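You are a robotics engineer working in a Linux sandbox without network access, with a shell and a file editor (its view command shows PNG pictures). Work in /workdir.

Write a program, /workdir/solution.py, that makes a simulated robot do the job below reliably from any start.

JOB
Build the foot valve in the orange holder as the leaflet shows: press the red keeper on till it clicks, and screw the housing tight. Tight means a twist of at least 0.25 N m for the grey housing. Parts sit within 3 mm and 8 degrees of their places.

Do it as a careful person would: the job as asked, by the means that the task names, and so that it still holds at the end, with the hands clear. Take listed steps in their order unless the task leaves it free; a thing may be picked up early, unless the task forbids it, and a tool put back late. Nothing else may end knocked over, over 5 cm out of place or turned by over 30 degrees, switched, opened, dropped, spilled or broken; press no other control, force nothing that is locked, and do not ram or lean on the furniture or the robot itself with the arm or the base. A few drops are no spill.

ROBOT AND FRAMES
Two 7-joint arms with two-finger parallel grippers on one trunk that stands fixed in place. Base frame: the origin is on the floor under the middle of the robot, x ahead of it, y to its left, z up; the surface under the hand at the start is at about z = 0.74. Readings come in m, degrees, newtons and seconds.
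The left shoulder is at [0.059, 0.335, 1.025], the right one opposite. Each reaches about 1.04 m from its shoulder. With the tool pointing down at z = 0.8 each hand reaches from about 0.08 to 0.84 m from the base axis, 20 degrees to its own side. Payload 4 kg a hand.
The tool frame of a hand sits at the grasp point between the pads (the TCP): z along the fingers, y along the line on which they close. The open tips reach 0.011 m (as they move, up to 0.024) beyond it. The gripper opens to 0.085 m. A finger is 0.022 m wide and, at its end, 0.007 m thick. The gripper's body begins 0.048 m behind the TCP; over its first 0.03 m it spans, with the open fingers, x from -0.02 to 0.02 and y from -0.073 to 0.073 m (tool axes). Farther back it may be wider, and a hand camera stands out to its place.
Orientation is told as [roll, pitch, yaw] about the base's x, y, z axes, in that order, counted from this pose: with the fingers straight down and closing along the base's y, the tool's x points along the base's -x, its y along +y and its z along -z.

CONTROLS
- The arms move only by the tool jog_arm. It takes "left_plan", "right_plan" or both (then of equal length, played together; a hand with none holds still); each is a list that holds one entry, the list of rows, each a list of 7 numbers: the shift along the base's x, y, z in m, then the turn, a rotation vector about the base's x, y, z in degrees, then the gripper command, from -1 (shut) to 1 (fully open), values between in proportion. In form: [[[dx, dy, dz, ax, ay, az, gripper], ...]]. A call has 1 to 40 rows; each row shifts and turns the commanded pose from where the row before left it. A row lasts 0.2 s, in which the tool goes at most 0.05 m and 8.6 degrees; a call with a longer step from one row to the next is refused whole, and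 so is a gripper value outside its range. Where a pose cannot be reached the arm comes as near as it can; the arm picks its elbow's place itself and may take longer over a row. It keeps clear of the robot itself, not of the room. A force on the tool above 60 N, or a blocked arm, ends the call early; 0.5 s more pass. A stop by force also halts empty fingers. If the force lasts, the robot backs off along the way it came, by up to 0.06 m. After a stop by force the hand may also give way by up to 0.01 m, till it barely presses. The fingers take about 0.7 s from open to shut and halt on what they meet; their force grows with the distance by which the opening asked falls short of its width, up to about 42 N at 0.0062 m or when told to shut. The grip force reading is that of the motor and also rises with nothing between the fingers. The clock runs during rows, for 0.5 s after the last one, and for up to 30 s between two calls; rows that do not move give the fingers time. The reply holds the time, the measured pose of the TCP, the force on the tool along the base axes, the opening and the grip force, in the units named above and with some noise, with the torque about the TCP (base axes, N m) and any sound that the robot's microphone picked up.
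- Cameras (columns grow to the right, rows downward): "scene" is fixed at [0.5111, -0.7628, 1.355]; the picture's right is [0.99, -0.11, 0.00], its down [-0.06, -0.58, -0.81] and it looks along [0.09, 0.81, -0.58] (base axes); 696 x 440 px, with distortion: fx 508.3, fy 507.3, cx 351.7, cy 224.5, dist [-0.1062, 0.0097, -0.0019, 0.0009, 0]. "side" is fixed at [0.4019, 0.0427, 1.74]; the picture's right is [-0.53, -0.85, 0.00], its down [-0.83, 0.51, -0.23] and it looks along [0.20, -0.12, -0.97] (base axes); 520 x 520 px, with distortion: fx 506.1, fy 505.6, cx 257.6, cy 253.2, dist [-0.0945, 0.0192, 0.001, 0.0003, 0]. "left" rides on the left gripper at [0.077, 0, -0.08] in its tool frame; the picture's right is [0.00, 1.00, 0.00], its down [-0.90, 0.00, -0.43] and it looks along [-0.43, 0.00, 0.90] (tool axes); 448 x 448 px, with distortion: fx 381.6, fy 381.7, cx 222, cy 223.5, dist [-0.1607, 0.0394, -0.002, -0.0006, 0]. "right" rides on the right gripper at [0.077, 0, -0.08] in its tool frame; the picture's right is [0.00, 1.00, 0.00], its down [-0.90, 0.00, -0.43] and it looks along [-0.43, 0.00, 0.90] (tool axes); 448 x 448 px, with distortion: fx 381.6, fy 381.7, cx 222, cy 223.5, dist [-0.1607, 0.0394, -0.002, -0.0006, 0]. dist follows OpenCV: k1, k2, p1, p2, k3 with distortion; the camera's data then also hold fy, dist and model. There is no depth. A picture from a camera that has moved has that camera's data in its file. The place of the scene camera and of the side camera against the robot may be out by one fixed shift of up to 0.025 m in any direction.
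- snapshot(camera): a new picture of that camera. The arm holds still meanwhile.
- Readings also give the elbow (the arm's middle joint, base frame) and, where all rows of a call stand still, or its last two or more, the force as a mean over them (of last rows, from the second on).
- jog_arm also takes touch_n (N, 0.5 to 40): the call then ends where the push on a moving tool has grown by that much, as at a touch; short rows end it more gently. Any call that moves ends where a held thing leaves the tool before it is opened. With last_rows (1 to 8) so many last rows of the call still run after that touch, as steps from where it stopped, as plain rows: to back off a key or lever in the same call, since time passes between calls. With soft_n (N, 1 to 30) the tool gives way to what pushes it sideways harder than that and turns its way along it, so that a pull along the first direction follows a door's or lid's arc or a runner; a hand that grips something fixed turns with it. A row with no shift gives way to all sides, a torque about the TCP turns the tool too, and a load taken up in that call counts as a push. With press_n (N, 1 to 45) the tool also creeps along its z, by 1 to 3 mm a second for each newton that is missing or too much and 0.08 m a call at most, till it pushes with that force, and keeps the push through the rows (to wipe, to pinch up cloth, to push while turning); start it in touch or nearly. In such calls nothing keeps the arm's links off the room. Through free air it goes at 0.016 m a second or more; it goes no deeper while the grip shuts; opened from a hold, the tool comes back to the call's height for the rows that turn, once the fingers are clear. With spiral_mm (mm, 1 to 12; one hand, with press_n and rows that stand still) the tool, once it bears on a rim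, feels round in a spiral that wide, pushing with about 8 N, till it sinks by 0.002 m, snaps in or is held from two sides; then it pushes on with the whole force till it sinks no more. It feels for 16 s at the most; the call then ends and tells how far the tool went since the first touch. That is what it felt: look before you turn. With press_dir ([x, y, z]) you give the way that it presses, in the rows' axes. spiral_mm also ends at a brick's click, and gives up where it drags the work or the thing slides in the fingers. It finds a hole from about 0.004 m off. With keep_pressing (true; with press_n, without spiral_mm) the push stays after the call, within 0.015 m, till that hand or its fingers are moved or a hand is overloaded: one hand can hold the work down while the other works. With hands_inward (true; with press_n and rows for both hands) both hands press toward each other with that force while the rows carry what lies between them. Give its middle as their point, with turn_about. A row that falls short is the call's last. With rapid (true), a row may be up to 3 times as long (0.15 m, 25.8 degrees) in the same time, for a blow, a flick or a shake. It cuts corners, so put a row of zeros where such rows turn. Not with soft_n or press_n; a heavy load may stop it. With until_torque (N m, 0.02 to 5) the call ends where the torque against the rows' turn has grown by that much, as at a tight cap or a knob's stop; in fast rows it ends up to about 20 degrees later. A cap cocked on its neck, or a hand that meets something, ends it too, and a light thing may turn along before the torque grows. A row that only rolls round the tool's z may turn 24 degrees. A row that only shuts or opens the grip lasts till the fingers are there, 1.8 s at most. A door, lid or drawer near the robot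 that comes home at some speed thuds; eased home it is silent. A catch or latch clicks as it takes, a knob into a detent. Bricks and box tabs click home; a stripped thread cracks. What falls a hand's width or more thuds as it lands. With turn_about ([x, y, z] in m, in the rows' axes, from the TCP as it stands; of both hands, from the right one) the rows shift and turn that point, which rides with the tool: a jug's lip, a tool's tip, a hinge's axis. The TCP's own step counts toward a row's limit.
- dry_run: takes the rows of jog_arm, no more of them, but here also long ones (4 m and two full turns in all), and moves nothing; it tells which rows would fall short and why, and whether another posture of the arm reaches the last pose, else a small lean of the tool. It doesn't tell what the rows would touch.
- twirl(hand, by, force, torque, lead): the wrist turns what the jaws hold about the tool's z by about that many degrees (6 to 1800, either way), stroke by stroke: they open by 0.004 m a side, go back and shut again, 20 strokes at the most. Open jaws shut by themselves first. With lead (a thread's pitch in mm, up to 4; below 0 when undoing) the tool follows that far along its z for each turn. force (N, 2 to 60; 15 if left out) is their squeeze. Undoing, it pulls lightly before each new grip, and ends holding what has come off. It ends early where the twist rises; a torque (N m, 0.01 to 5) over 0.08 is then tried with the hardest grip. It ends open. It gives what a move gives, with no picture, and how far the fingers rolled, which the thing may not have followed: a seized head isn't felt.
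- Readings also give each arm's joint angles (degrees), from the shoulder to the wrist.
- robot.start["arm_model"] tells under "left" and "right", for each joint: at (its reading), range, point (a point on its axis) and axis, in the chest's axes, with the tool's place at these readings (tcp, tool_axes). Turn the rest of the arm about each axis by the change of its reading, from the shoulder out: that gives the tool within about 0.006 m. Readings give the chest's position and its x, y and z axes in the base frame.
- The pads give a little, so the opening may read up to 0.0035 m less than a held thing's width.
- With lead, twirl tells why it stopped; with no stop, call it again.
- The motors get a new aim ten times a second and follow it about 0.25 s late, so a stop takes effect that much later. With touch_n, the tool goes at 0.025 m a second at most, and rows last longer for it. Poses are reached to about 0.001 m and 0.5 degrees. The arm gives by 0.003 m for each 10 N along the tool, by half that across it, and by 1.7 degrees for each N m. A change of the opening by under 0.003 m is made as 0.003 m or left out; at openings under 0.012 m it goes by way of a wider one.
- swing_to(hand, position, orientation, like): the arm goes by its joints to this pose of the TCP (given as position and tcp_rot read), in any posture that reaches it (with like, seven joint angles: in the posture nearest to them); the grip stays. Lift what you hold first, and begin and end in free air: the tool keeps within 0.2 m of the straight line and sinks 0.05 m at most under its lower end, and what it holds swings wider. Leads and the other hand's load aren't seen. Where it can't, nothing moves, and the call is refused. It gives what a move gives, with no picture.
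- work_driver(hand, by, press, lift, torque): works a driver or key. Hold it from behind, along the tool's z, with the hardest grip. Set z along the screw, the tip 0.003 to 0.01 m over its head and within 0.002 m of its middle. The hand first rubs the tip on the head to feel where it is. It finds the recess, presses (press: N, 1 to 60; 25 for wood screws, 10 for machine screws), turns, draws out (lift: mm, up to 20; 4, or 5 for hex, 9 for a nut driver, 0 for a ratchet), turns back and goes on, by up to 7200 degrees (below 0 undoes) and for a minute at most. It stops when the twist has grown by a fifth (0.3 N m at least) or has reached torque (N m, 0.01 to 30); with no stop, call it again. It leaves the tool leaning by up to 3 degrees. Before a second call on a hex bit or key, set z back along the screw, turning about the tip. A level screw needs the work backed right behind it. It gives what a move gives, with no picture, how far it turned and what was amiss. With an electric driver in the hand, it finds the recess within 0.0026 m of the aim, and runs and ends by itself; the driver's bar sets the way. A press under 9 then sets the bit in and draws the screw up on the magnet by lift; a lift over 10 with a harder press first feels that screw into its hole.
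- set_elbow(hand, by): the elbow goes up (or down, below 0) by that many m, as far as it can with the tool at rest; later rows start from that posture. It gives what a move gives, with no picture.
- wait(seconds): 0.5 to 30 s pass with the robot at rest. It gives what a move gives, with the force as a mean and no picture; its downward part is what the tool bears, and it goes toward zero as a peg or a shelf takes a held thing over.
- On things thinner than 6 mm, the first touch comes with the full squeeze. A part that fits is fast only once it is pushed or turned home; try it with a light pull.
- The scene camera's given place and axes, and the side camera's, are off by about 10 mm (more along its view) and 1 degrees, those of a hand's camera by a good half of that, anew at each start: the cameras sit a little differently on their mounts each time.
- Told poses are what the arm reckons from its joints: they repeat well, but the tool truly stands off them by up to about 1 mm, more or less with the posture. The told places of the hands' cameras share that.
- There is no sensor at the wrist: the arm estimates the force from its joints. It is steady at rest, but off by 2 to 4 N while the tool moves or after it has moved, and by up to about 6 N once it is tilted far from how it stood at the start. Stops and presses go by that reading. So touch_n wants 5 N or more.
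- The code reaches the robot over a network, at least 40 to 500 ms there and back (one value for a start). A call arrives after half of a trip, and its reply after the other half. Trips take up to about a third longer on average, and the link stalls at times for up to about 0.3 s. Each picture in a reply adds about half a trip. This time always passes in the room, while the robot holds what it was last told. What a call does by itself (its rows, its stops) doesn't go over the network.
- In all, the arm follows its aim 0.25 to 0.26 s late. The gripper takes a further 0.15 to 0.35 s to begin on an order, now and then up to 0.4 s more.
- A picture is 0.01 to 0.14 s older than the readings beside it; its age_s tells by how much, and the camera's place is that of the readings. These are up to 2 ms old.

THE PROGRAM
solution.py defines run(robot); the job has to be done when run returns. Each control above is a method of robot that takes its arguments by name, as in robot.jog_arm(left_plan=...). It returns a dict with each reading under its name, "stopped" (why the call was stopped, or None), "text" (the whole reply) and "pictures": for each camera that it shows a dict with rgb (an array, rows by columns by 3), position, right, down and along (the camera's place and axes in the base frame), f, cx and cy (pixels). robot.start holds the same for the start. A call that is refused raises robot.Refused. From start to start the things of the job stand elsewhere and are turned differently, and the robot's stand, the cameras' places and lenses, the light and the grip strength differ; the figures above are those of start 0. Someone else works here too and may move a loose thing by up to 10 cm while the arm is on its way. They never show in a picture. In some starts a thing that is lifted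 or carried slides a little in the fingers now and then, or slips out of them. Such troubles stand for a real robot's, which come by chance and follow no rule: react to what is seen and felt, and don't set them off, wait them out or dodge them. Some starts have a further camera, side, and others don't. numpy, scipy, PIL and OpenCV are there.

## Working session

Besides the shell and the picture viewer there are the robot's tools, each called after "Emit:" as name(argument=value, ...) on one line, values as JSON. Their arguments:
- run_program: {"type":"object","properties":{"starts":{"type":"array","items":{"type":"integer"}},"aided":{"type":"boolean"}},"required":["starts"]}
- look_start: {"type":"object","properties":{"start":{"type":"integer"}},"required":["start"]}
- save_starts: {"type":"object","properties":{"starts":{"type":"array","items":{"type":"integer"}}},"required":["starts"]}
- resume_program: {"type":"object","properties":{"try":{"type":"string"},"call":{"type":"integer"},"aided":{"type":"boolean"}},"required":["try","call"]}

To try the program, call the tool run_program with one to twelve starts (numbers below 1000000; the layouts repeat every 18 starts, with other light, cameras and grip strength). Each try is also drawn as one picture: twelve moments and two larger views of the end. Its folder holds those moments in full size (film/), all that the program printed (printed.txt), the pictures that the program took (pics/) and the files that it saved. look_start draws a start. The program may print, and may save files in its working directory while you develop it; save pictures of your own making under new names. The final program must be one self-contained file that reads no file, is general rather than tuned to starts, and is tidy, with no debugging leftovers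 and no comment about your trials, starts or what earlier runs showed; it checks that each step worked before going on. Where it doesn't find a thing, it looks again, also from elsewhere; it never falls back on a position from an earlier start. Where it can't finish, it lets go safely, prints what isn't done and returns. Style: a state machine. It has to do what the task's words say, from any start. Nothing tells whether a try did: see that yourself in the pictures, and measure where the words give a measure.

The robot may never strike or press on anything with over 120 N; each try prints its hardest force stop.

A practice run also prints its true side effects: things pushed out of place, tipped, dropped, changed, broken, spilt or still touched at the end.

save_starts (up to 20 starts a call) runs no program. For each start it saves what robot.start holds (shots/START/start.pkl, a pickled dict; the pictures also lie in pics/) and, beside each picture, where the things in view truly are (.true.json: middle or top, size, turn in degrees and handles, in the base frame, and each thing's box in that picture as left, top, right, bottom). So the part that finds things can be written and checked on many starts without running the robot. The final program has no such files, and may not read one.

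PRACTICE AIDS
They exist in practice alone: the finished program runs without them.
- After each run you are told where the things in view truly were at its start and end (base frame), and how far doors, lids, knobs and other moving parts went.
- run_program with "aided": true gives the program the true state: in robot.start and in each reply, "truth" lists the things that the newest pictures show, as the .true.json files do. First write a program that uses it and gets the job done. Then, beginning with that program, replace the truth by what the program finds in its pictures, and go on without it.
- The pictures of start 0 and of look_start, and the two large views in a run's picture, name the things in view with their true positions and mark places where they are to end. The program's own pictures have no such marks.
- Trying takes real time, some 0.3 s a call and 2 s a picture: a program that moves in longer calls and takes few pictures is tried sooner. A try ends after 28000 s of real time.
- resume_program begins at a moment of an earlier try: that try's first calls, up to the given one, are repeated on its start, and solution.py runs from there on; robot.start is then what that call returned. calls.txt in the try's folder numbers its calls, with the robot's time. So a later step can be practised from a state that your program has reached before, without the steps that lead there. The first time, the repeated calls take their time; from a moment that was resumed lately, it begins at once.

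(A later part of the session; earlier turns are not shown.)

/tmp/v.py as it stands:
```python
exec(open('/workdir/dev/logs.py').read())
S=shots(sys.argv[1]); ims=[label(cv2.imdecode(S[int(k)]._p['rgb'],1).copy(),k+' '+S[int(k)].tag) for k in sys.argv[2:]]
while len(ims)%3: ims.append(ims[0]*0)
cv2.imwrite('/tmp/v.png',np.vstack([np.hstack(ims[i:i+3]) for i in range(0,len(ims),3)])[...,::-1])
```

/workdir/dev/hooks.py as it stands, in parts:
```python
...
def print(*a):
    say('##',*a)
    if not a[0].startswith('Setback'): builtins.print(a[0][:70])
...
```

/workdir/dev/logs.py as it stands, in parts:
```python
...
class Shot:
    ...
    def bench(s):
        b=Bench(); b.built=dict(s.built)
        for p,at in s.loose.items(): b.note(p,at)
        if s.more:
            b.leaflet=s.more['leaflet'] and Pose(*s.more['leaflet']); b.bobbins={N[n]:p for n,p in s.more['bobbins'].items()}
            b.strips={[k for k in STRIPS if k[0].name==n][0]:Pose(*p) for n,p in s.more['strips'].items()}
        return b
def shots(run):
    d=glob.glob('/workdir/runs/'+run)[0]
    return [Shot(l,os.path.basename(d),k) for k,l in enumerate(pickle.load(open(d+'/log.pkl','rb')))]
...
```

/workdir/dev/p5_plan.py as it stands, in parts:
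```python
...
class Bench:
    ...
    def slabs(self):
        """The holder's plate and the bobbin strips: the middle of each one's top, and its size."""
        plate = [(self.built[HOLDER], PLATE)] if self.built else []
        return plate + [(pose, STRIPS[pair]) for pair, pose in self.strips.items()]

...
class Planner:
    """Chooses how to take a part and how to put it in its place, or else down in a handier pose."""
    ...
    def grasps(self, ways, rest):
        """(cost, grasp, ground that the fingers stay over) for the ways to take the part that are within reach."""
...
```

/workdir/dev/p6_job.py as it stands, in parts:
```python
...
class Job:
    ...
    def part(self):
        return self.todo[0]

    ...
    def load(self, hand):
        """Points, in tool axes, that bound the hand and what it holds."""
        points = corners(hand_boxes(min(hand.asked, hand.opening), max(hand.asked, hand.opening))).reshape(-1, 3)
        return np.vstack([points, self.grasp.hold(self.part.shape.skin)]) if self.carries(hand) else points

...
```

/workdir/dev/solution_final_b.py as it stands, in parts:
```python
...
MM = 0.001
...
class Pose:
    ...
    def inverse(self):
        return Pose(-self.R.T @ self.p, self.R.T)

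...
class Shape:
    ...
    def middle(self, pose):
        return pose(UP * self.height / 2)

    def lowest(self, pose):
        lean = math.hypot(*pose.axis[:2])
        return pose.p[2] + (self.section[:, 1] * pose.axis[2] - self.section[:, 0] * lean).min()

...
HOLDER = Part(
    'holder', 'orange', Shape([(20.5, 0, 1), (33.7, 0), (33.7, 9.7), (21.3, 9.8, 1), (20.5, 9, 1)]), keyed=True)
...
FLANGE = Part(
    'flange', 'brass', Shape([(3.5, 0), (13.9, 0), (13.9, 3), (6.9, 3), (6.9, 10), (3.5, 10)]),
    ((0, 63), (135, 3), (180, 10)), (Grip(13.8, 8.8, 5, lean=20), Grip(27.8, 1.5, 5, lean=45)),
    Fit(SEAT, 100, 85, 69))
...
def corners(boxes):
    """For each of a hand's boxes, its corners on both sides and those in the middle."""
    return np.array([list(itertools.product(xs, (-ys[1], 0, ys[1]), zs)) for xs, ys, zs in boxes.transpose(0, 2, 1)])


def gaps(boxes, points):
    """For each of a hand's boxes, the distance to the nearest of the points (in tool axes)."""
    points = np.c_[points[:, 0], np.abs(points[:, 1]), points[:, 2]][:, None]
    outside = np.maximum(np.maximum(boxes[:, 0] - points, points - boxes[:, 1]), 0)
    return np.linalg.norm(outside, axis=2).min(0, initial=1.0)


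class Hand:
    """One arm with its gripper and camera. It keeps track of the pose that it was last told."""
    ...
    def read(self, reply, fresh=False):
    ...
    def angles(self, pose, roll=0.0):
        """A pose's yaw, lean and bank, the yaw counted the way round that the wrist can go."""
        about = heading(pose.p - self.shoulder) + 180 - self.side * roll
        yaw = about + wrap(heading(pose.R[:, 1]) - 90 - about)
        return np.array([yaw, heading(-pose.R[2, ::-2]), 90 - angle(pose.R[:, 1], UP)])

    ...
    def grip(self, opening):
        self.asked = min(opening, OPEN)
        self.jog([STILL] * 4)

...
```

```bash
cd /workdir; python /tmp/v.py 054_start432 98 99 100 101 103 107; cat dev/p4_hand.py
```

```text
# ---------------------------------------------------------------- the arms

OPEN = 0.085
UPPER_ARM, FOREARM, WRIST = 0.42, 0.315, 0.3095
NEAREST, FARTHEST, ACROSS = 0.29, 0.724, 0.57      # how far the wrist may be from the shoulder
EASY_POSTURE = [-10, 25, -40, 85, 15, 80, 0]
STILL = [0.0] * 6


class Setback(Exception):
    """A step has not worked out."""


class Slipped(Setback):
    """The held part has left the fingers."""


def hand_boxes(closed, opened):
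    """The room that a hand takes as it goes between two openings: boxes in tool axes, for y >= 0."""
    inner, outer, tip = closed / 2, opened / 2, fingertip(closed)
    return np.array([
        ([-0.011, inner, -0.020], [0.011, outer + 0.008, tip]),
        ([-0.011, inner, -0.020], [0.011, outer + 0.014, tip - 0.004]),
        ([-0.020, inner, -0.050], [0.020, outer + 0.028, tip - 0.032]),
        ([-0.023, -1.000, -0.080], [0.023, 0.076, -0.046]),
        ([-0.050, -1.000, -0.360], [0.050, 0.055, -0.075]),
        ([-0.078, -1.000, -0.135], [0.000, 0.030, -0.088]),
        ([0.000, -1.000, -0.200], [0.108, 0.030, -0.066])])


def corners(boxes):
    """For each of a hand's boxes, its corners on both sides and those in the middle."""
    return np.array([list(itertools.product(xs, (-ys[1], 0, ys[1]), zs)) for xs, ys, zs in boxes.transpose(0, 2, 1)])


def gaps(boxes, points):
    """For each of a hand's boxes, the distance to the nearest of the points (in tool axes)."""
    points = np.c_[points[:, 0], np.abs(points[:, 1]), points[:, 2]][:, None]
    outside = np.maximum(np.maximum(boxes[:, 0] - points, points - boxes[:, 1]), 0)
    return np.linalg.norm(outside, axis=2).min(0, initial=1.0)


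class Hand:
    """One arm with its gripper and camera. It keeps track of the pose that it was last told."""

    def __init__(self, robot, name):
        self.robot, self.name, self.mount = robot, name, CAMERA_MOUNT
        chest = Pose(robot.start['chest position'], np.array(robot.start['chest axes']).T)
        self.shoulder = chest(np.array(robot.start['arm_model'][name]['point'][1]))
        self.side = np.sign(self.shoulder[1])
        self.home = tool_pose([0.36, self.side * 0.48, 1.0], 180)
        self.asked, self.heard, self.failed = OPEN, '', []
        self.read(robot.start, fresh=True)

    def read(self, reply, fresh=False):
        name = self.name
        axes = Rotation.from_euler('xyz', reply[name + '_tcp_rot'], degrees=True).as_matrix()
        self.tool = Pose(reply[name + '_position'], axes @ POINTING_DOWN)
        self.opening, self.squeeze = reply[name + '_grip_width'], reply[name + '_finger_force']
        self.roll = reply[name + '_joint angles'][6]
        self.heard += reply.get('heard') or ''
        if fresh:
            self.aim, self.readings = self.tool, 1
        if 'left the tool' in (reply.get('stopped') or ''):
            raise Slipped('it slipped from the fingers')
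        return reply

    @property
    def pinches(self):
        return self.opening > self.asked + 1.5 * MM

    def look(self):
        picture = self.robot.snapshot(camera=self.name)['pictures'][self.name]
        return View(picture, self.tool, self.opening, self.mount)

    def angles(self, pose, roll=0.0):
        """A pose's yaw, lean and bank, the yaw counted the way round that the wrist can go."""
        about = heading(pose.p - self.shoulder) + 180 - self.side * roll
        yaw = about + wrap(heading(pose.R[:, 1]) - 90 - about)
        return np.array([yaw, heading(-pose.R[2, ::-2]), 90 - angle(pose.R[:, 1], UP)])

    def strain(self, pose):
        """How near the pose takes the arm, elbow up, to its limits; from 1 on it is out of reach."""
        span = pose.p - WRIST * pose.axis - self.shoulder
        length = np.linalg.norm(span)
        if not NEAREST < length < FARTHEST or self.side * span[1] < -ACROSS:
            return math.inf
        slant = math.acos((length ** 2 + FOREARM ** 2 - UPPER_ARM ** 2) / (2 * length * FOREARM))
        elbow_hinge = cross(UP, span) / math.hypot(*span[:2])
        forearm = (math.cos(slant) * span + math.sin(slant) * cross(elbow_hinge, span)) / length
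        wrist_hinge = cross(forearm, pose.axis)
        return max((length - 0.5) / (FARTHEST - 0.5), (0.5 - length) / (0.5 - NEAREST),
                   angle(wrist_hinge, elbow_hinge) / 105, abs(angle(forearm, pose.axis) - 68) / 46,
                   angle(wrist_hinge, -pose.R[:, 1]) / 182)

    def effort(self, pose):
        """A cost for working at a pose and just over it; infinite where that is out of reach."""
        strain = max(self.strain(pose), self.strain(pose.moved(0.06 * UP)))
        return math.inf if strain > 0.985 else 4 * max(strain - 0.85, 0) + angle(pose.axis, -UP) / 25

    def reluctance(self, pose):
        """A cost for the turn from where the hand is to the pose, and for each like pose that has failed."""
        failures = sum(np.linalg.norm(pose.p - other.p) < 0.04 and np.trace(pose.R @ other.R.T) > 2.8
                       for other in self.failed)
        return np.abs(self.angles(pose) - self.angles(self.aim, self.roll)).max() / 500 + 2 * failures ** 2

    def within_reach(self, pose):
        """The pose, shifted level toward the shoulder or away from it as far as the arm needs."""
        span = pose.p - WRIST * pose.axis - self.shoulder
        least, most = (math.sqrt(max(length ** 2 - span[2] ** 2, 0)) for length in (NEAREST, FARTHEST))
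        flat = span * [1, 1, 0]
        return pose.moved(unit(flat) * np.clip(np.linalg.norm(flat), max(least, 0.15), most) - flat)

    def route(self, goal, aloft, step):
        """Poses that lead to the goal: up, across through the free air that aloft(pose) gives, and down.

        The tool straightens up while it turns far, or the wrist would flip over.
        """
        start, first, last = self.aim.p, self.angles(self.aim, self.roll), self.angles(goal)
        count = math.ceil(max(np.abs(last - first).max() / 7, np.linalg.norm(goal.p - start) / step / 0.9, 1))
        poses = []
        for share in np.linspace(0, 1, count + 1):
            place, turned = start + share * (goal.p - start), first + share * (last - first)
            place[2] = min(place[2], max(start[2], goal.p[2] - 2 * (1 - share) * count * step))
            turned[1] *= 1 - min(1, min(share, 1 - share) * abs(last[0] - first[0]) / 50)
            poses.append(aloft(tool_pose(place, *turned)))
        heights = [max(pose.p[2] for pose in poses[max(k - 1, 0):k + 2]) for k in range(count + 1)]
        return [self.within_reach(Pose([*pose.p[:2], z], pose.R)) for pose, z in zip(poses, heights)] + [goal]

    def rows(self, poses, step, turning=8):
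        rows = []
        for a, b in zip([self.aim] + poses, poses):
            shift, spin = b.p - a.p, rotvec(b.R @ a.R.T)
            count = math.ceil(max(np.linalg.norm(shift) / step, np.linalg.norm(spin) / turning) - 1e-6)
            rows += [[*(shift / max(count, 1)), *(spin / max(count, 1))]] * count
        return rows

    def plan(self, rows):
        grip = float(np.clip(2 * self.asked / OPEN - 1, -1, 1))
        return {self.name + '_plan': [[[*map(float, row), grip] for row in rows]]}

    def hindrance(self, poses):
        """What the robot says against going through the poses, or '' where it can do so."""
        text = self.robot.dry_run(**self.plan(self.rows(poses[:-2:4] + poses[-2:], 1, 180) or [STILL]))['text']
        return text if 'fall short' in text else ''

    def jog(self, rows, **options):
        """Play the rows; the reply tells whether they were stopped."""
        for first in range(0, len(rows), 40):
            batch = rows[first:first + 40]
            reply = self.robot.jog_arm(**self.plan(batch), **options)
            self.read(reply, fresh=bool(reply['stopped']) or 'press_n' in options)
            if reply['stopped'] or 'press_n' in options:
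                break
            for row in batch:
                self.aim = self.aim.moved(row[:3], row[3:])
        return reply

    def follow(self, poses, step=0.035):
        """Go through the poses; each reading at their end makes the commanded pose better known."""
        stopped = self.jog(self.rows(poses, step) + [STILL])['stopped']
        miss, twist = self.tool.p - self.aim.p, rotvec(self.tool.R @ self.aim.R.T)
        if stopped or np.linalg.norm(miss) > 4 * MM or np.linalg.norm(twist) > 3:
            self.aim, self.readings = self.tool, 1
            raise Setback(f'the {self.name} arm was held up')
        self.readings += 1
        share = max(0.15, 1 / self.readings)
        self.aim = self.aim.moved(share * miss, share * twist)

    def rise(self, height, step=0.02):
        self.follow([self.within_reach(self.aim.moved(UP * height))], step)

    def sink(self, depth, step=3 * MM):
        """Go straight down by that much, slowly. True where a touch has ended the move."""
        return bool(self.jog(self.rows([self.aim.moved(-UP * depth)], step) + [STILL], touch_n=7)['stopped'])

    def back_off(self):
        """Rise out of a press, in which the arm has given way, and take the pose anew."""
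        self.read(self.jog([[0, 0, 5 * MM, 0, 0, 0]] * 6 + [STILL]), fresh=True)

    def swing(self, goal):
        """Go by the joints, through free air, to an easy posture at the goal."""
        orientation = Rotation.from_matrix(goal.R @ POINTING_DOWN).as_euler('xyz', degrees=True)
        self.read(self.robot.swing_to(hand=self.name, position=goal.p.tolist(),
                                      orientation=orientation.tolist(), like=EASY_POSTURE), fresh=True)

    def grip(self, opening):
        self.asked = min(opening, OPEN)
        self.jog([STILL] * 4)

    def feel_narrowest(self, poses, opening):
        """Pinch a part that is not quite round from each of the poses, and then from where it is narrowest."""
        def pinch(pose):
            self.grip(opening + 10 * MM)
            self.follow([pose], 0.01)
            self.grip(opening)
            return self.opening, self.squeeze

        pinch(min(poses, key=pinch))

    def ease_grip(self):
        """Find the opening at which the fingers only just hold a soft part. False if there is none."""
        touching = self.opening
        asked = touching - 0.4 * MM
        for _ in range(14):
            self.grip(touching + 4 * MM)
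            self.grip(asked)
            if 0.3 <= self.squeeze <= 1.0:
                return True
            asked += math.copysign(0.1 * MM, self.squeeze - 0.6)
        return False

    def twirl(self, degrees, pitch, torque):
        """Turn the held part along its thread. True where the torque has ended the turn."""
        reply = self.robot.twirl(hand=self.name, by=degrees, force=25, torque=torque, lead=pitch)
        return 'rose to the torque' in (self.read(reply, fresh=True)['stopped'] or '')
```

View /tmp/v.png

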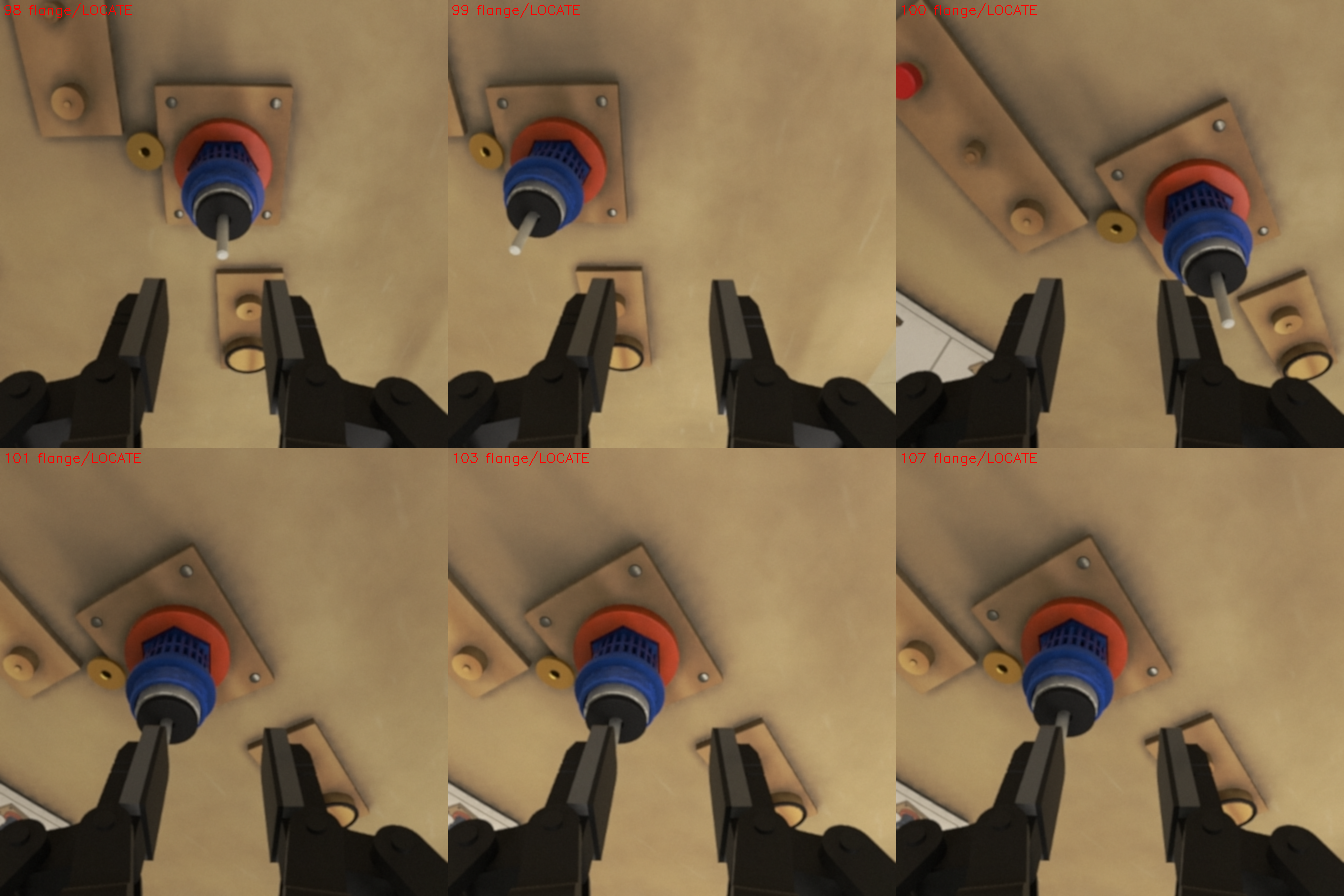

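```bash
cd /workdir; cat dev/lib.py | head -30; cat dev/ringplan.py | head -40; cat dev/mc.py
```

```text
import pickle,sys,glob,json,os
_src=''.join(open('/workdir/dev/'+f).read() for f in sorted(os.listdir('/workdir/dev')) if f[0]=='p' and f[1].isdigit() and f.endswith('.py'))
exec(compile(_src,'solution_src','exec'))
def rot_of(rpy): return Rotation.from_euler('xyz',rpy,degrees=True).as_matrix()@POINTING_DOWN
def overlay(view,items,half=80,sc=4,centre=None,flip=False):
    c=view.project(items[0][1](np.array([0,0,items[0][0].height/2]))) if centre is None else np.array(centre)
    M=np.array([[sc,0,-(c[0]-half)*sc],[0,sc,-(c[1]-half)*sc]],float); n=int(2*half*sc)
    im=cv2.warpAffine(np.ascontiguousarray(view.rgb[...,::-1]),M,(n,n),flags=cv2.INTER_CUBIC)
    for shape,pose in items:
        idx,border=shape.edges(pose.inverse()(view.camera.p)); P=pose(shape.middles[idx])
        ok=view.shows(P); uv=view.project(P)@M[:,:2].T+M[:,2]
        for q,b,o in zip(uv,border,ok):
            if o: cv2.circle(im,(int(round(q[0])),int(round(q[1]))),1,(0,255,0) if b else (255,0,255),-1)
    return im[::-1,::-1].copy() if flip else im
def grid(ims,cols,size=None):
    if size: ims=[cv2.resize(i,(size,size),interpolation=cv2.INTER_AREA) for i in ims]
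    H=max(i.shape[0] for i in ims); W=max(i.shape[1] for i in ims); rows=(len(ims)+cols-1)//cols
    M=np.zeros((rows*H,cols*W,3),np.uint8)
    for k,i in enumerate(ims): M[k//cols*H:k//cols*H+i.shape[0],k%cols*W:k%cols*W+i.shape[1]]=i
    return M
exec(open('/workdir/dev/logs.py').read())
exec(open('dev/chain.py').read().split("class Rb")[1].join(["class Rb",""]).rsplit("\nif __name__",1)[0]) if 0 else None
import time
class Rb: pass
def hands(s):
    r=Rb(); r.start=pickle.load(open(f'shots/{s%18}/start.pkl','rb')); hs=[Hand(r,n) for n in('left','right')]
    for h in hs: h.aim=h.home; h.roll=0
    return hs
seen=[]
for run in runs(sys.argv[1]):
    for S in shots(run):
        if S.part is O_RING and O_RING in S.loose and S.more and not on_bobbin(O_RING,S.loose[O_RING]) and S.state in('PICK','LOCATE'):
            at=S.loose[O_RING]; t=S.true()
            if not t or np.linalg.norm(O_RING.shape.middle(at)-t['centre'])>.003 or any(np.linalg.norm(at.p-q)<.004 for q in seen): continue
            seen.append(at.p); b=S.bench(); hs=hands(int(run.split('start')[1])); t0=time.time(); P=Planner(b,hs,O_RING); g=P.pick()
            out='NONE'
            if g:
                f=P.fitting(g)[1]; c,d=P.setting_down(g)
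                out='%s w%.1f open %.0f %s '%(g.hand.name,g.grip.width,g.opening*1e3,g.hand.angles(g.tool(at)).round())+('fit' if f else 'down %.1f %s tilt %.0f'%(c,g.hand.angles(d).round(),angle((d@g.hold).axis,UP)) if d else 'NO DOWN')
            print(run,S.k,(at.p*1e3).round(),'tilt %.0f'%angle(at.axis,UP),out,'%.1fs'%(time.time()-t0),flush=True)
exec(open("dev/chain.py").read().rsplit("\nif __name__",1)[0])
from scipy.spatial import cKDTree
def case(seed,names=None):
    rng=np.random.default_rng(seed); s=int(rng.integers(18)); b,hs=bench_of(s)
    pool=[p for p in PARTS if not names or p.name in names]; part=pool[seed%len(pool)]
    for p in PARTS[:PARTS.index(part)]: b.built[p]=b.place_of(p,p.fit.home); del b.loose[p]
    start=part.shape.middle(b.loose[part]); del b.loose[part]
    origin=start+rng.random()*(b.built[HOLDER].p-start)
    P=np.vstack([at(o.shape.skin) for o,at in b.cover()]+[pose(lattice(size,4*MM)) for pose,size in b.slabs()])
    P=np.vstack([P,P*[1,1,0]+[0,0,TABLE+.002]]); tree=cKDTree(P)
    tilt=part.rests[rng.integers(len(part.rests))][0]; az=rng.random()*360
    def clear(pl):
        pose=part.shape.resting(pl,TABLE,tilt,az); k=pose(part.shape.skin)
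        return pose if tree.query(k)[0].min()>2.2*MM and b.ground(pl)==TABLE and b.before_leaflet(k)>MM else None
    for _ in range(200):
        d=turn(UP,rng.random()*360)@X; pl=origin+d*rng.random()*0.08
        if clear(pl): break
    else: return None
    d=turn(UP,rng.random()*360)@X; far=rng.exponential(0.1); touch=False
    for k in range(int(far/MM)):
        if not clear(pl+d*MM): touch=True; break
        if not(0.36<pl[0] and abs(pl[1])<0.5): break
        pl=pl+d*MM
    b.loose[part]=clear(pl)
    return s,b,hs,part,tilt,pl,touch
if __name__=='__main__':
  names=sys.argv[3].split(',') if len(sys.argv)>3 else None; n=bad=0
  for seed in range(int(sys.argv[1]),int(sys.argv[2])):
    c=case(seed,names)
    if not c: continue
    s,b,hs,part,tilt,pl,touch=c; t0=time.time(); ok,out=chain(b,hs,part,4); n+=1; bad+=not ok
    if not ok or len(out)>2: print(seed,'OK' if ok else 'FAIL','lay',s,part.name,tilt,(pl[:2]*1e3).astype(int),'touch' if touch else '',', '.join(out)[:150],flush=True)
  print(bad,'of',n)
```

```bash
cd /workdir; python dev/sum.py '054*439*' ; awk '/o-ring\/LOCATE/{f=1} f' runs/054_start439/trace.txt | cut -c1-170 | head -70
```

```text
054_start439 t 1604 | stra: SV CAL TS L P (l40.6 0/0 φ0) I FD <slipped from fingers> v <is not fast in its place> L P (r51 -45/0 φ135) I SD L [e1 t82/82] [e0 t82/82] P (r39.8 12/0 φ70) I SD L P (l40.6 0/0 φ0) I v | spri: L P (r12 0/0 φ0) I FD <slipped from fingers> L [e2 t90/90] [e2 t90/90] P (r12 0/0 φ90) I v | o-ri: L P (l49.6 0/0 φ0) I FD <slipped from fingers> L [e1 t11/12] P (l6.6 5/0 φ5) I SD L P (l49.6 0/0 φ0) I v | hous: L [e2 t90/90] P (r52.2 35/0 φ55) I SD L P (l38 0/0 φ0) I <slipped from fingers> L [e1 t90/90] [e1 t90/90] P (l52.2 35/0 φ55) I SD L P (r38 0/0 φ0) I FD <slipped from fingers> v <is not fast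 in its place> L [e86 t1/0] none none <is not where seemed to be> L SV TS L P (r38 0/0 φ0) I SC v
o-ring/LOCATE call 393 t 788 cpu 132
    find #89 o-ring ('1.32', [608.0, 255.0, 761.0], 0) err [-0.3 -0.  -0.1] tilt 0/0
o-ring/PICK call 399 t 795 cpu 132
    plan left w 49.6  open 68 [180.   0.   0.] phi 0
    sink False went 17.0 of 16.6 side [-0.1 -0.2]  F [0.  1.8 0.5]
      grip 46.1 49.2 15.0 yaw 165
      grip 46.1 49.6 19.2 yaw 170
      grip 46.1 49.6 16.2 yaw 175
      grip 46.1 49.2 15.7 yaw 180
      grip 46.1 48.5 11.1 yaw 185
      grip 46.1 48.5 9.8 yaw 190
      grip 46.1 48.5 9.9 yaw 190
      grip 48.1 48.5 2.6 yaw 190
      grip 48.2 48.5 0.4 yaw 190
    closed 48.5 force 0.4 calls 25
    in-hand #91 1.27 [-0.1  0.3 -0.1] [-0.1 -0.9 -0. ] err [-1.   0.5  0.4] tilt 1/0
o-ring/INSERT call 433 t 855 cpu 134
    FORCED DROP at [553.  121.  848.8]
## Setback with the o-ring: it slipped from the fingers
o-ring/LOSE call 436 t 862 cpu 134
o-ring/RECOVER call 438 t 866 cpu 134
o-ring/LOCATE call 440 t 869 cpu 134
    find #93 o-ring ('1.35', [558.0, 137.0, 747.0], 11) err [-0.2  0.7 -0.1] tilt 11/12
o-ring/PICK call 446 t 874 cpu 137
    plan left w 6.6  open 25 [70.   5.7  0. ] phi 5
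    sink False went 19.2 of 18.8 side [-0.3  0.4]  F [0.  1.  0.7]
    closed 5.9 force 40.5 calls 1
    in-hand #95 1.32 [-0.1  0.5 -0.1] [0.7 0.6 0.9] err [-1.   0.4  0.8] tilt 10/12
o-ring/INSERT call 456 t 899 cpu 141
o-ring/SET_DOWN call 456 t 899 cpu 141
    in-hand #96 1.37 [ 0. -0.  0.] [0.4 0.  0.5] err [-0.8  0.4  0.7] tilt 5/6
    sink False went 9.5 of 10.0 side [-0.5  0.2] bottom 13.4 F [-1.4  1.1  3. ]
o-ring/LOCATE call 464 t 914 cpu 141
    find #98 o-ring ('1.33', [615.0, 251.0, 761.0], 0) err [-1.3  1.3 -0.1] tilt 0/0
o-ring/PICK call 470 t 919 cpu 144
    plan left w 49.6  open 68 [60.  0. -0.] phi 0
    sink False went 17.1 of 16.6 side [ 0.3 -0. ]  F [ 0.5  0.6 -0.1]
      grip 46.1 49.6 19.1 yaw 45
      grip 46.1 49.2 15.7 yaw 50
      grip 46.1 48.5 11.5 yaw 55
      grip 46.1 48.8 11.3 yaw 60
      grip 46.1 49.2 15.1 yaw 65
      grip 46.1 49.6 18.6 yaw 70
      grip 46.1 48.5 7.8 yaw 55
      grip 48.1 48.5 1.3 yaw 55
      grip 48.2 48.5 0.5 yaw 55
    closed 48.5 force 0.5 calls 25
    in-hand #100 1.31 [-0.1  0.4 -0. ] [ 0. -1.  0.] err [-0.5  0.7  0.5] tilt 1/0
o-ring/INSERT call 504 t 983 cpu 146
    in-hand #101 1.29 [ 0. -0.  0.] [0. 0. 0.] err [ 0.2  0.4 -0.4] tilt 0/1
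    refine #101 strainer 1.32 moved [0.3 0.4 0. ] at [0.3 0.6 0. ] tilt 0.0 err [ 0.1  1.2 -0.2] tilt 0/0
    sink False went 15.9 of 17.0 side [-0.3  0.8] bottom 55.0 F [0.1 1.  0. ]
    sink True went -0.8 of 11.0 side [0.2 0.4] bottom 54.6 F [-0.3  0.8  0.3]
o-ring/INSPECT call 513 t 1009 cpu 147
    refine #103 o-ring 1.12 moved [-0.3  0.8 -1.3] at [-0.3  1.1 46.7] tilt 0.8 err [-0.5  0.7  0.6] tilt 1/0
o-ring/NEXT_PART call 519 t 1013 cpu 147
housing/LOCATE call 519 t 1013 cpu 147
    find #105 housing ('1.15', [479.0, -169.0, 766.0], 90) err [0.4 1.5 0.1] tilt 90/90
housing/PICK call 525 t 1020 cpu 149
    plan right w 52.2  open 70 [108.5  35.    0. ] phi 55
    sink False went 42.3 of 42.5 side [0.5 0.3]  F [-3.5 -2.8  2.5]
    closed 51.1 force 19.7 calls 1
    in-hand #107 1.04 [ 0.  -0.1  0. ] [0.  0.2 0.2] err [0.2 0.3 0.2] tilt 90/90
housing/INSERT call 537 t 1052 cpu 154
housing/SET_DOWN call 537 t 1052 cpu 154
    in-hand #108 1.25 [-0.   0.1 -0. ] [ 0.  -0.1  0. ] err [-0.5 -0.8  0.5] tilt 1/1
    sink True went 5.6 of 10.0 side [ 0.7 -0.4] bottom -9.6 F [-2.6 -2.2  3. ]
housing/LOCATE call 545 t 1073 cpu 154
    find #110 housing ('1.25', [411.0, 160.0, 782.0], 0) err [-0.  -0.1  0.3] tilt 0/0
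housing/PICK call 551 t 1080 cpu 160
```

```bash
cd /workdir; cat dev/chain.py; cat > /tmp/w.py <<'EOF'
exec(open('/workdir/dev/logs.py').read())
class Rb: pass
def hands(s):
    r=Rb(); r.start=pickle.load(open(f'shots/{s%18}/start.pkl','rb')); hs=[Hand(r,n) for n in('left','right')]
    for h in hs: h.aim=h.home; h.roll=0
    return hs
S=shots('054_start432')[102]; b=S.bench(); part=FLANGE; rest=b.loose[part]; hs=hands(432)
print(rest.p,rest.axis,b.built[HOLDER].inverse()(part.shape.middle(rest)),part.shape.lowest(rest), [ (p.inverse()(part.shape.middle(rest)),s) for p,s in b.slabs()])
P=Planner(b,hs,part)
for ways in (proper_ways,makeshift_ways):
    G=sorted(P.grasps(ways(part,rest),rest),key=lambda i:i[0]); G=[g for g in G if g[0]<1e9]
    out=[]
    for cost,g,ground in G:
        tool=g.tool(rest); boxes=g.boxes; reach=tool(corners(boxes)); lowest=reach[...,2].min(1); o=P.obstacles
        near=o[(o[:,2]>max(ground+MM,lowest.min()-0.012))&(np.abs(o-tool.p).max(1)<0.2)]
        gp=gaps(boxes,tool.inverse()(near))
        out.append((min(gp[:2].min(),gp[2:].min()-.004),gp*1e3,g.hand.name,g.grip.width,g.hand.angles(tool).round(),ground,g.opening))
    out.sort(key=lambda i:-i[0]); print(ways.__name__,len(G))
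    for o in out[:6]: print(o)
EOF
python /tmp/w.py
```

```text
exec(open('dev/lib.py').read())
import time
np.set_printoptions(precision=2,suppress=True,linewidth=160)
exec(open('dev/layouts.py').read().split("if __name__")[0])
K=pickle.load(open('dev/known.pkl','rb'))
class Rb: pass
def bench_of(s):
    T=LAY[s]; b=Bench(); b.built[HOLDER]=Pose([*H[str(s)],PLATE_TOP])
    for k in K:
        if k%18==s: b.leaflet=Pose(*K[k][1])
    for part in PARTS:
        t=[t for n,t in T.items() if n.endswith(part.name)][0]
        lv=t['foot_top_z'][0]; lv=min([TABLE,STRIP_TOP,BOBBIN_TOP],key=lambda l:abs(l-lv))
        b.note(part,part.shape.resting(np.array(t['centre']),lv,t['tilt']%180,t['yaw']+30*part.keyed+90*(part is SPRING)))
    r=Rb(); r.start=pickle.load(open(f'shots/{s}/start.pkl','rb')); hs=[Hand(r,n) for n in('left','right')]
    for h in hs: h.aim=h.home; h.roll=0
    return b,hs
def chain(b,hs,part,most=6):
    out=[]
    for k in range(most):
        t0=time.time(); P=Planner(b,hs,part); g=P.pick()
        if not g: out.append('NO PLAN'); return False,out
        tool=g.tool(b.loose[part]); c,f=P.fitting(g); kind='fit'
        if not f: c,f=P.setting_down(g); kind='down'
        if not f: out.append('NO DOWN'); return False,out
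        at=f@g.hold; A=lambda p:'/'.join('%.0f'%a for a in g.hand.angles(p)[1:][np.abs(g.hand.angles(p)[1:])>.9]) or '0'
        out.append('%s%.0f%s %s>%s %s'%(g.hand.name[0],g.grip.width,'' if g.grip in part.grips else '*',A(tool),A(f),kind if kind=='fit' else 't%.0f+%.0f'%(angle(at.axis,UP),(part.shape.lowest(at)-TABLE)*1e3))+' (%.0fs)'%(time.time()-t0))
        if kind=='fit': return True,out
        tilt=min(part.rests,key=lambda r:abs(r[0]-angle(at.axis,UP))/r[1])[0]
        b.note(part,part.shape.resting(part.shape.middle(at),TABLE if part is not O_RING else BOBBIN_TOP,tilt,heading(at.axis)))
    return False,out
if __name__=='__main__':
  for s in (list(map(int,sys.argv[1:])) or range(18)):
    b,hs=bench_of(s); line=[]
    for part in PARTS:
        ok,out=chain(b,hs,part); line.append(part.name[:4]+' '+', '.join(out))
        b.built[part]=b.place_of(part,part.fit.home); del b.loose[part]
    print(s,' | '.join(line).replace(' fit','').replace(' (0s)','').replace(' (1s)',''),flush=True)
[0.67 0.04 0.75] [-0.2  -0.01 -0.98] [ 0.05 -0.01 -0.  ] 0.7395293149319361 [(array([ 0.05, -0.01, -0.  ]), array([0.09, 0.11])), (array([-0.09, -0.05, -0.  ]), array([0.17, 0.06])), (array([-0.2 , -0.07, -0.  ]), array([0.15, 0.06]))]
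proper_ways 1768
(np.float64(0.0), array([ 0.  ,  0.  , 14.08, 20.4 , 12.15, 13.07, 49.39]), 'left', 27.8, array([168.,   6.,   3.]), np.float64(0.7395293149319361), 0.04580000000000001)
(np.float64(0.0), array([ 0.  ,  0.  , 13.71, 17.92,  7.72,  7.94, 46.22]), 'left', 27.8, array([183.,   2.,   0.]), np.float64(0.7395293149319361), 0.04580000000000001)
(np.float64(0.0), array([ 0.  ,  0.  ,  9.52, 17.76,  7.75, 13.46, 46.31]), 'left', 27.8, array([154.,   5.,   6.]), np.float64(0.7395293149319361), 0.04580000000000001)
(np.float64(0.0), array([ 0.  ,  0.  , 15.71, 18.45,  8.01,  7.82, 46.82]), 'left', 27.8, array([168.,   1.,   3.]), np.float64(0.7395293149319361), 0.04580000000000001)
(np.float64(0.0), array([ 0.  ,  0.  , 14.08, 20.4 , 12.15, 13.07, 49.39]), 'left', 27.8, array([168.,   6.,   3.]), np.float64(0.7395293149319361), 0.0368)
(np.float64(0.0), array([ 0.  ,  0.  ,  8.3 , 16.35,  7.41, 13.13, 44.79]), 'left', 27.8, array([183.,   7.,   0.]), np.float64(0.7395293149319361), 0.04580000000000001)
makeshift_ways 1096
(np.float64(-0.001425160375023831), array([ 0.  ,  0.  ,  9.99, 12.62,  2.61,  2.57, 40.77]), 'left', 28, array([135.,  -0.,   0.]), np.float64(0.7395293149319361), 0.046)
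(np.float64(-0.001425160375023831), array([ 0.  ,  0.  ,  9.99, 12.62,  2.61,  2.57, 40.77]), 'left', 28, array([135.,  -0.,   0.]), np.float64(0.7395293149319361), 0.037000000000000005)
(np.float64(-0.0016022976794648168), array([ 1.47,  1.47, 12.77, 14.26,  4.57,  2.4 , 42.55]), 'left', 28, array([180.,  -0.,   0.]), np.float64(0.7395293149319361), 0.046)
(np.float64(-0.0016022976794648168), array([ 0.  ,  0.  , 13.91, 14.85,  4.97,  2.4 , 42.88]), 'left', 28, array([165.,  -0.,   0.]), np.float64(0.7395293149319361), 0.046)
(np.float64(-0.0016022976794648168), array([ 1.47,  1.47, 12.77, 14.26,  4.57,  2.4 , 42.55]), 'left', 28, array([180.,  -0.,   0.]), np.float64(0.7395293149319361), 0.037000000000000005)
(np.float64(-0.0016022976794648168), array([ 0.  ,  0.  , 13.91, 14.85,  4.97,  2.4 , 42.88]), 'left', 28, array([165.,  -0.,   0.]), np.float64(0.7395293149319361), 0.037000000000000005)
```

```bash
cd /workdir; (OMP_NUM_THREADS=1 timeout 560 python dev/mc.py 0 120 > /tmp/mc_a.txt 2>&1 &); OMP_NUM_THREADS=1 timeout 560 python dev/mc.py 120 240 > /tmp/mc_b.txt 2>&1; sleep 5; grep -hv '^[0-9]* OK' /tmp/mc_a.txt /tmp/mc_b.txt; tail -n1 /tmp/mc_a.txt /tmp/mc_b.txt
```

```text
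2 FAIL lay 15 disc 0 [789 116] touch NO PLAN
19 FAIL lay 10 flange 135 [610 -28]  l28 0>30 t105+5 (3s), NO PLAN
27 FAIL lay 0 flange 180 [720  77]  l28 30>-45 t105+5 (3s), NO PLAN
34 FAIL lay 1 disc 0 [582 -70] touch NO PLAN
43 FAIL lay 9 flange 135 [682 117]  l28 1/-11>-30 t105+5 (2s), NO PLAN
51 FAIL lay 6 flange 180 [627 -46]  r28 30>-45 t105+5 (2s), NO PLAN
59 FAIL lay 14 flange 135 [558 132] touch r28 -9/11>-40 t105+5 (3s), NO PLAN
67 FAIL lay 14 flange 135 [594  80]  l22* 30>-20 t106+5 (14s), NO PLAN
98 FAIL lay 6 disc 0 [725  67]  NO PLAN
99 FAIL lay 17 flange 135 [634   7] touch l21* 0>0 t135+0 (10s), l28 -25>5 t105+5 (5s), NO PLAN
123 FAIL lay 0 flange 180 [729  47] touch l28 35>-40 t105+5 (3s), NO PLAN
131 FAIL lay 8 flange 135 [717  89] touch l28 -6/11>25 t105+5 (2s), NO PLAN
147 FAIL lay 1 flange 180 [ 558 -129] touch NO PLAN
163 FAIL lay 8 flange 180 [750 107]  l28 30>-45 t105+5 (2s), NO PLAN
179 FAIL lay 17 flange 180 [636  18] touch r28 35>-40 t105+5 (5s), NO PLAN
203 FAIL lay 5 flange 180 [670  11]  l28 30>-45 t105+5 (2s), NO PLAN
211 FAIL lay 2 flange 135 [580 -30] touch r28 6/11>-25 t105+5 (4s), NO PLAN
219 FAIL lay 2 flange 180 [625  69]  r28 30>-45 t105+5 (2s), NO PLAN
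220 FAIL lay 14 spring 90 [757  11] touch NO PLAN
==> /tmp/mc_a.txt <==
99 FAIL lay 17 flange 135 [634   7] touch l21* 0>0 t135+0 (10s), l28 -25>5 t105+5 (5s), NO PLAN

==> /tmp/mc_b.txt <==
220 FAIL lay 14 spring 90 [757  11] touch NO PLAN
```

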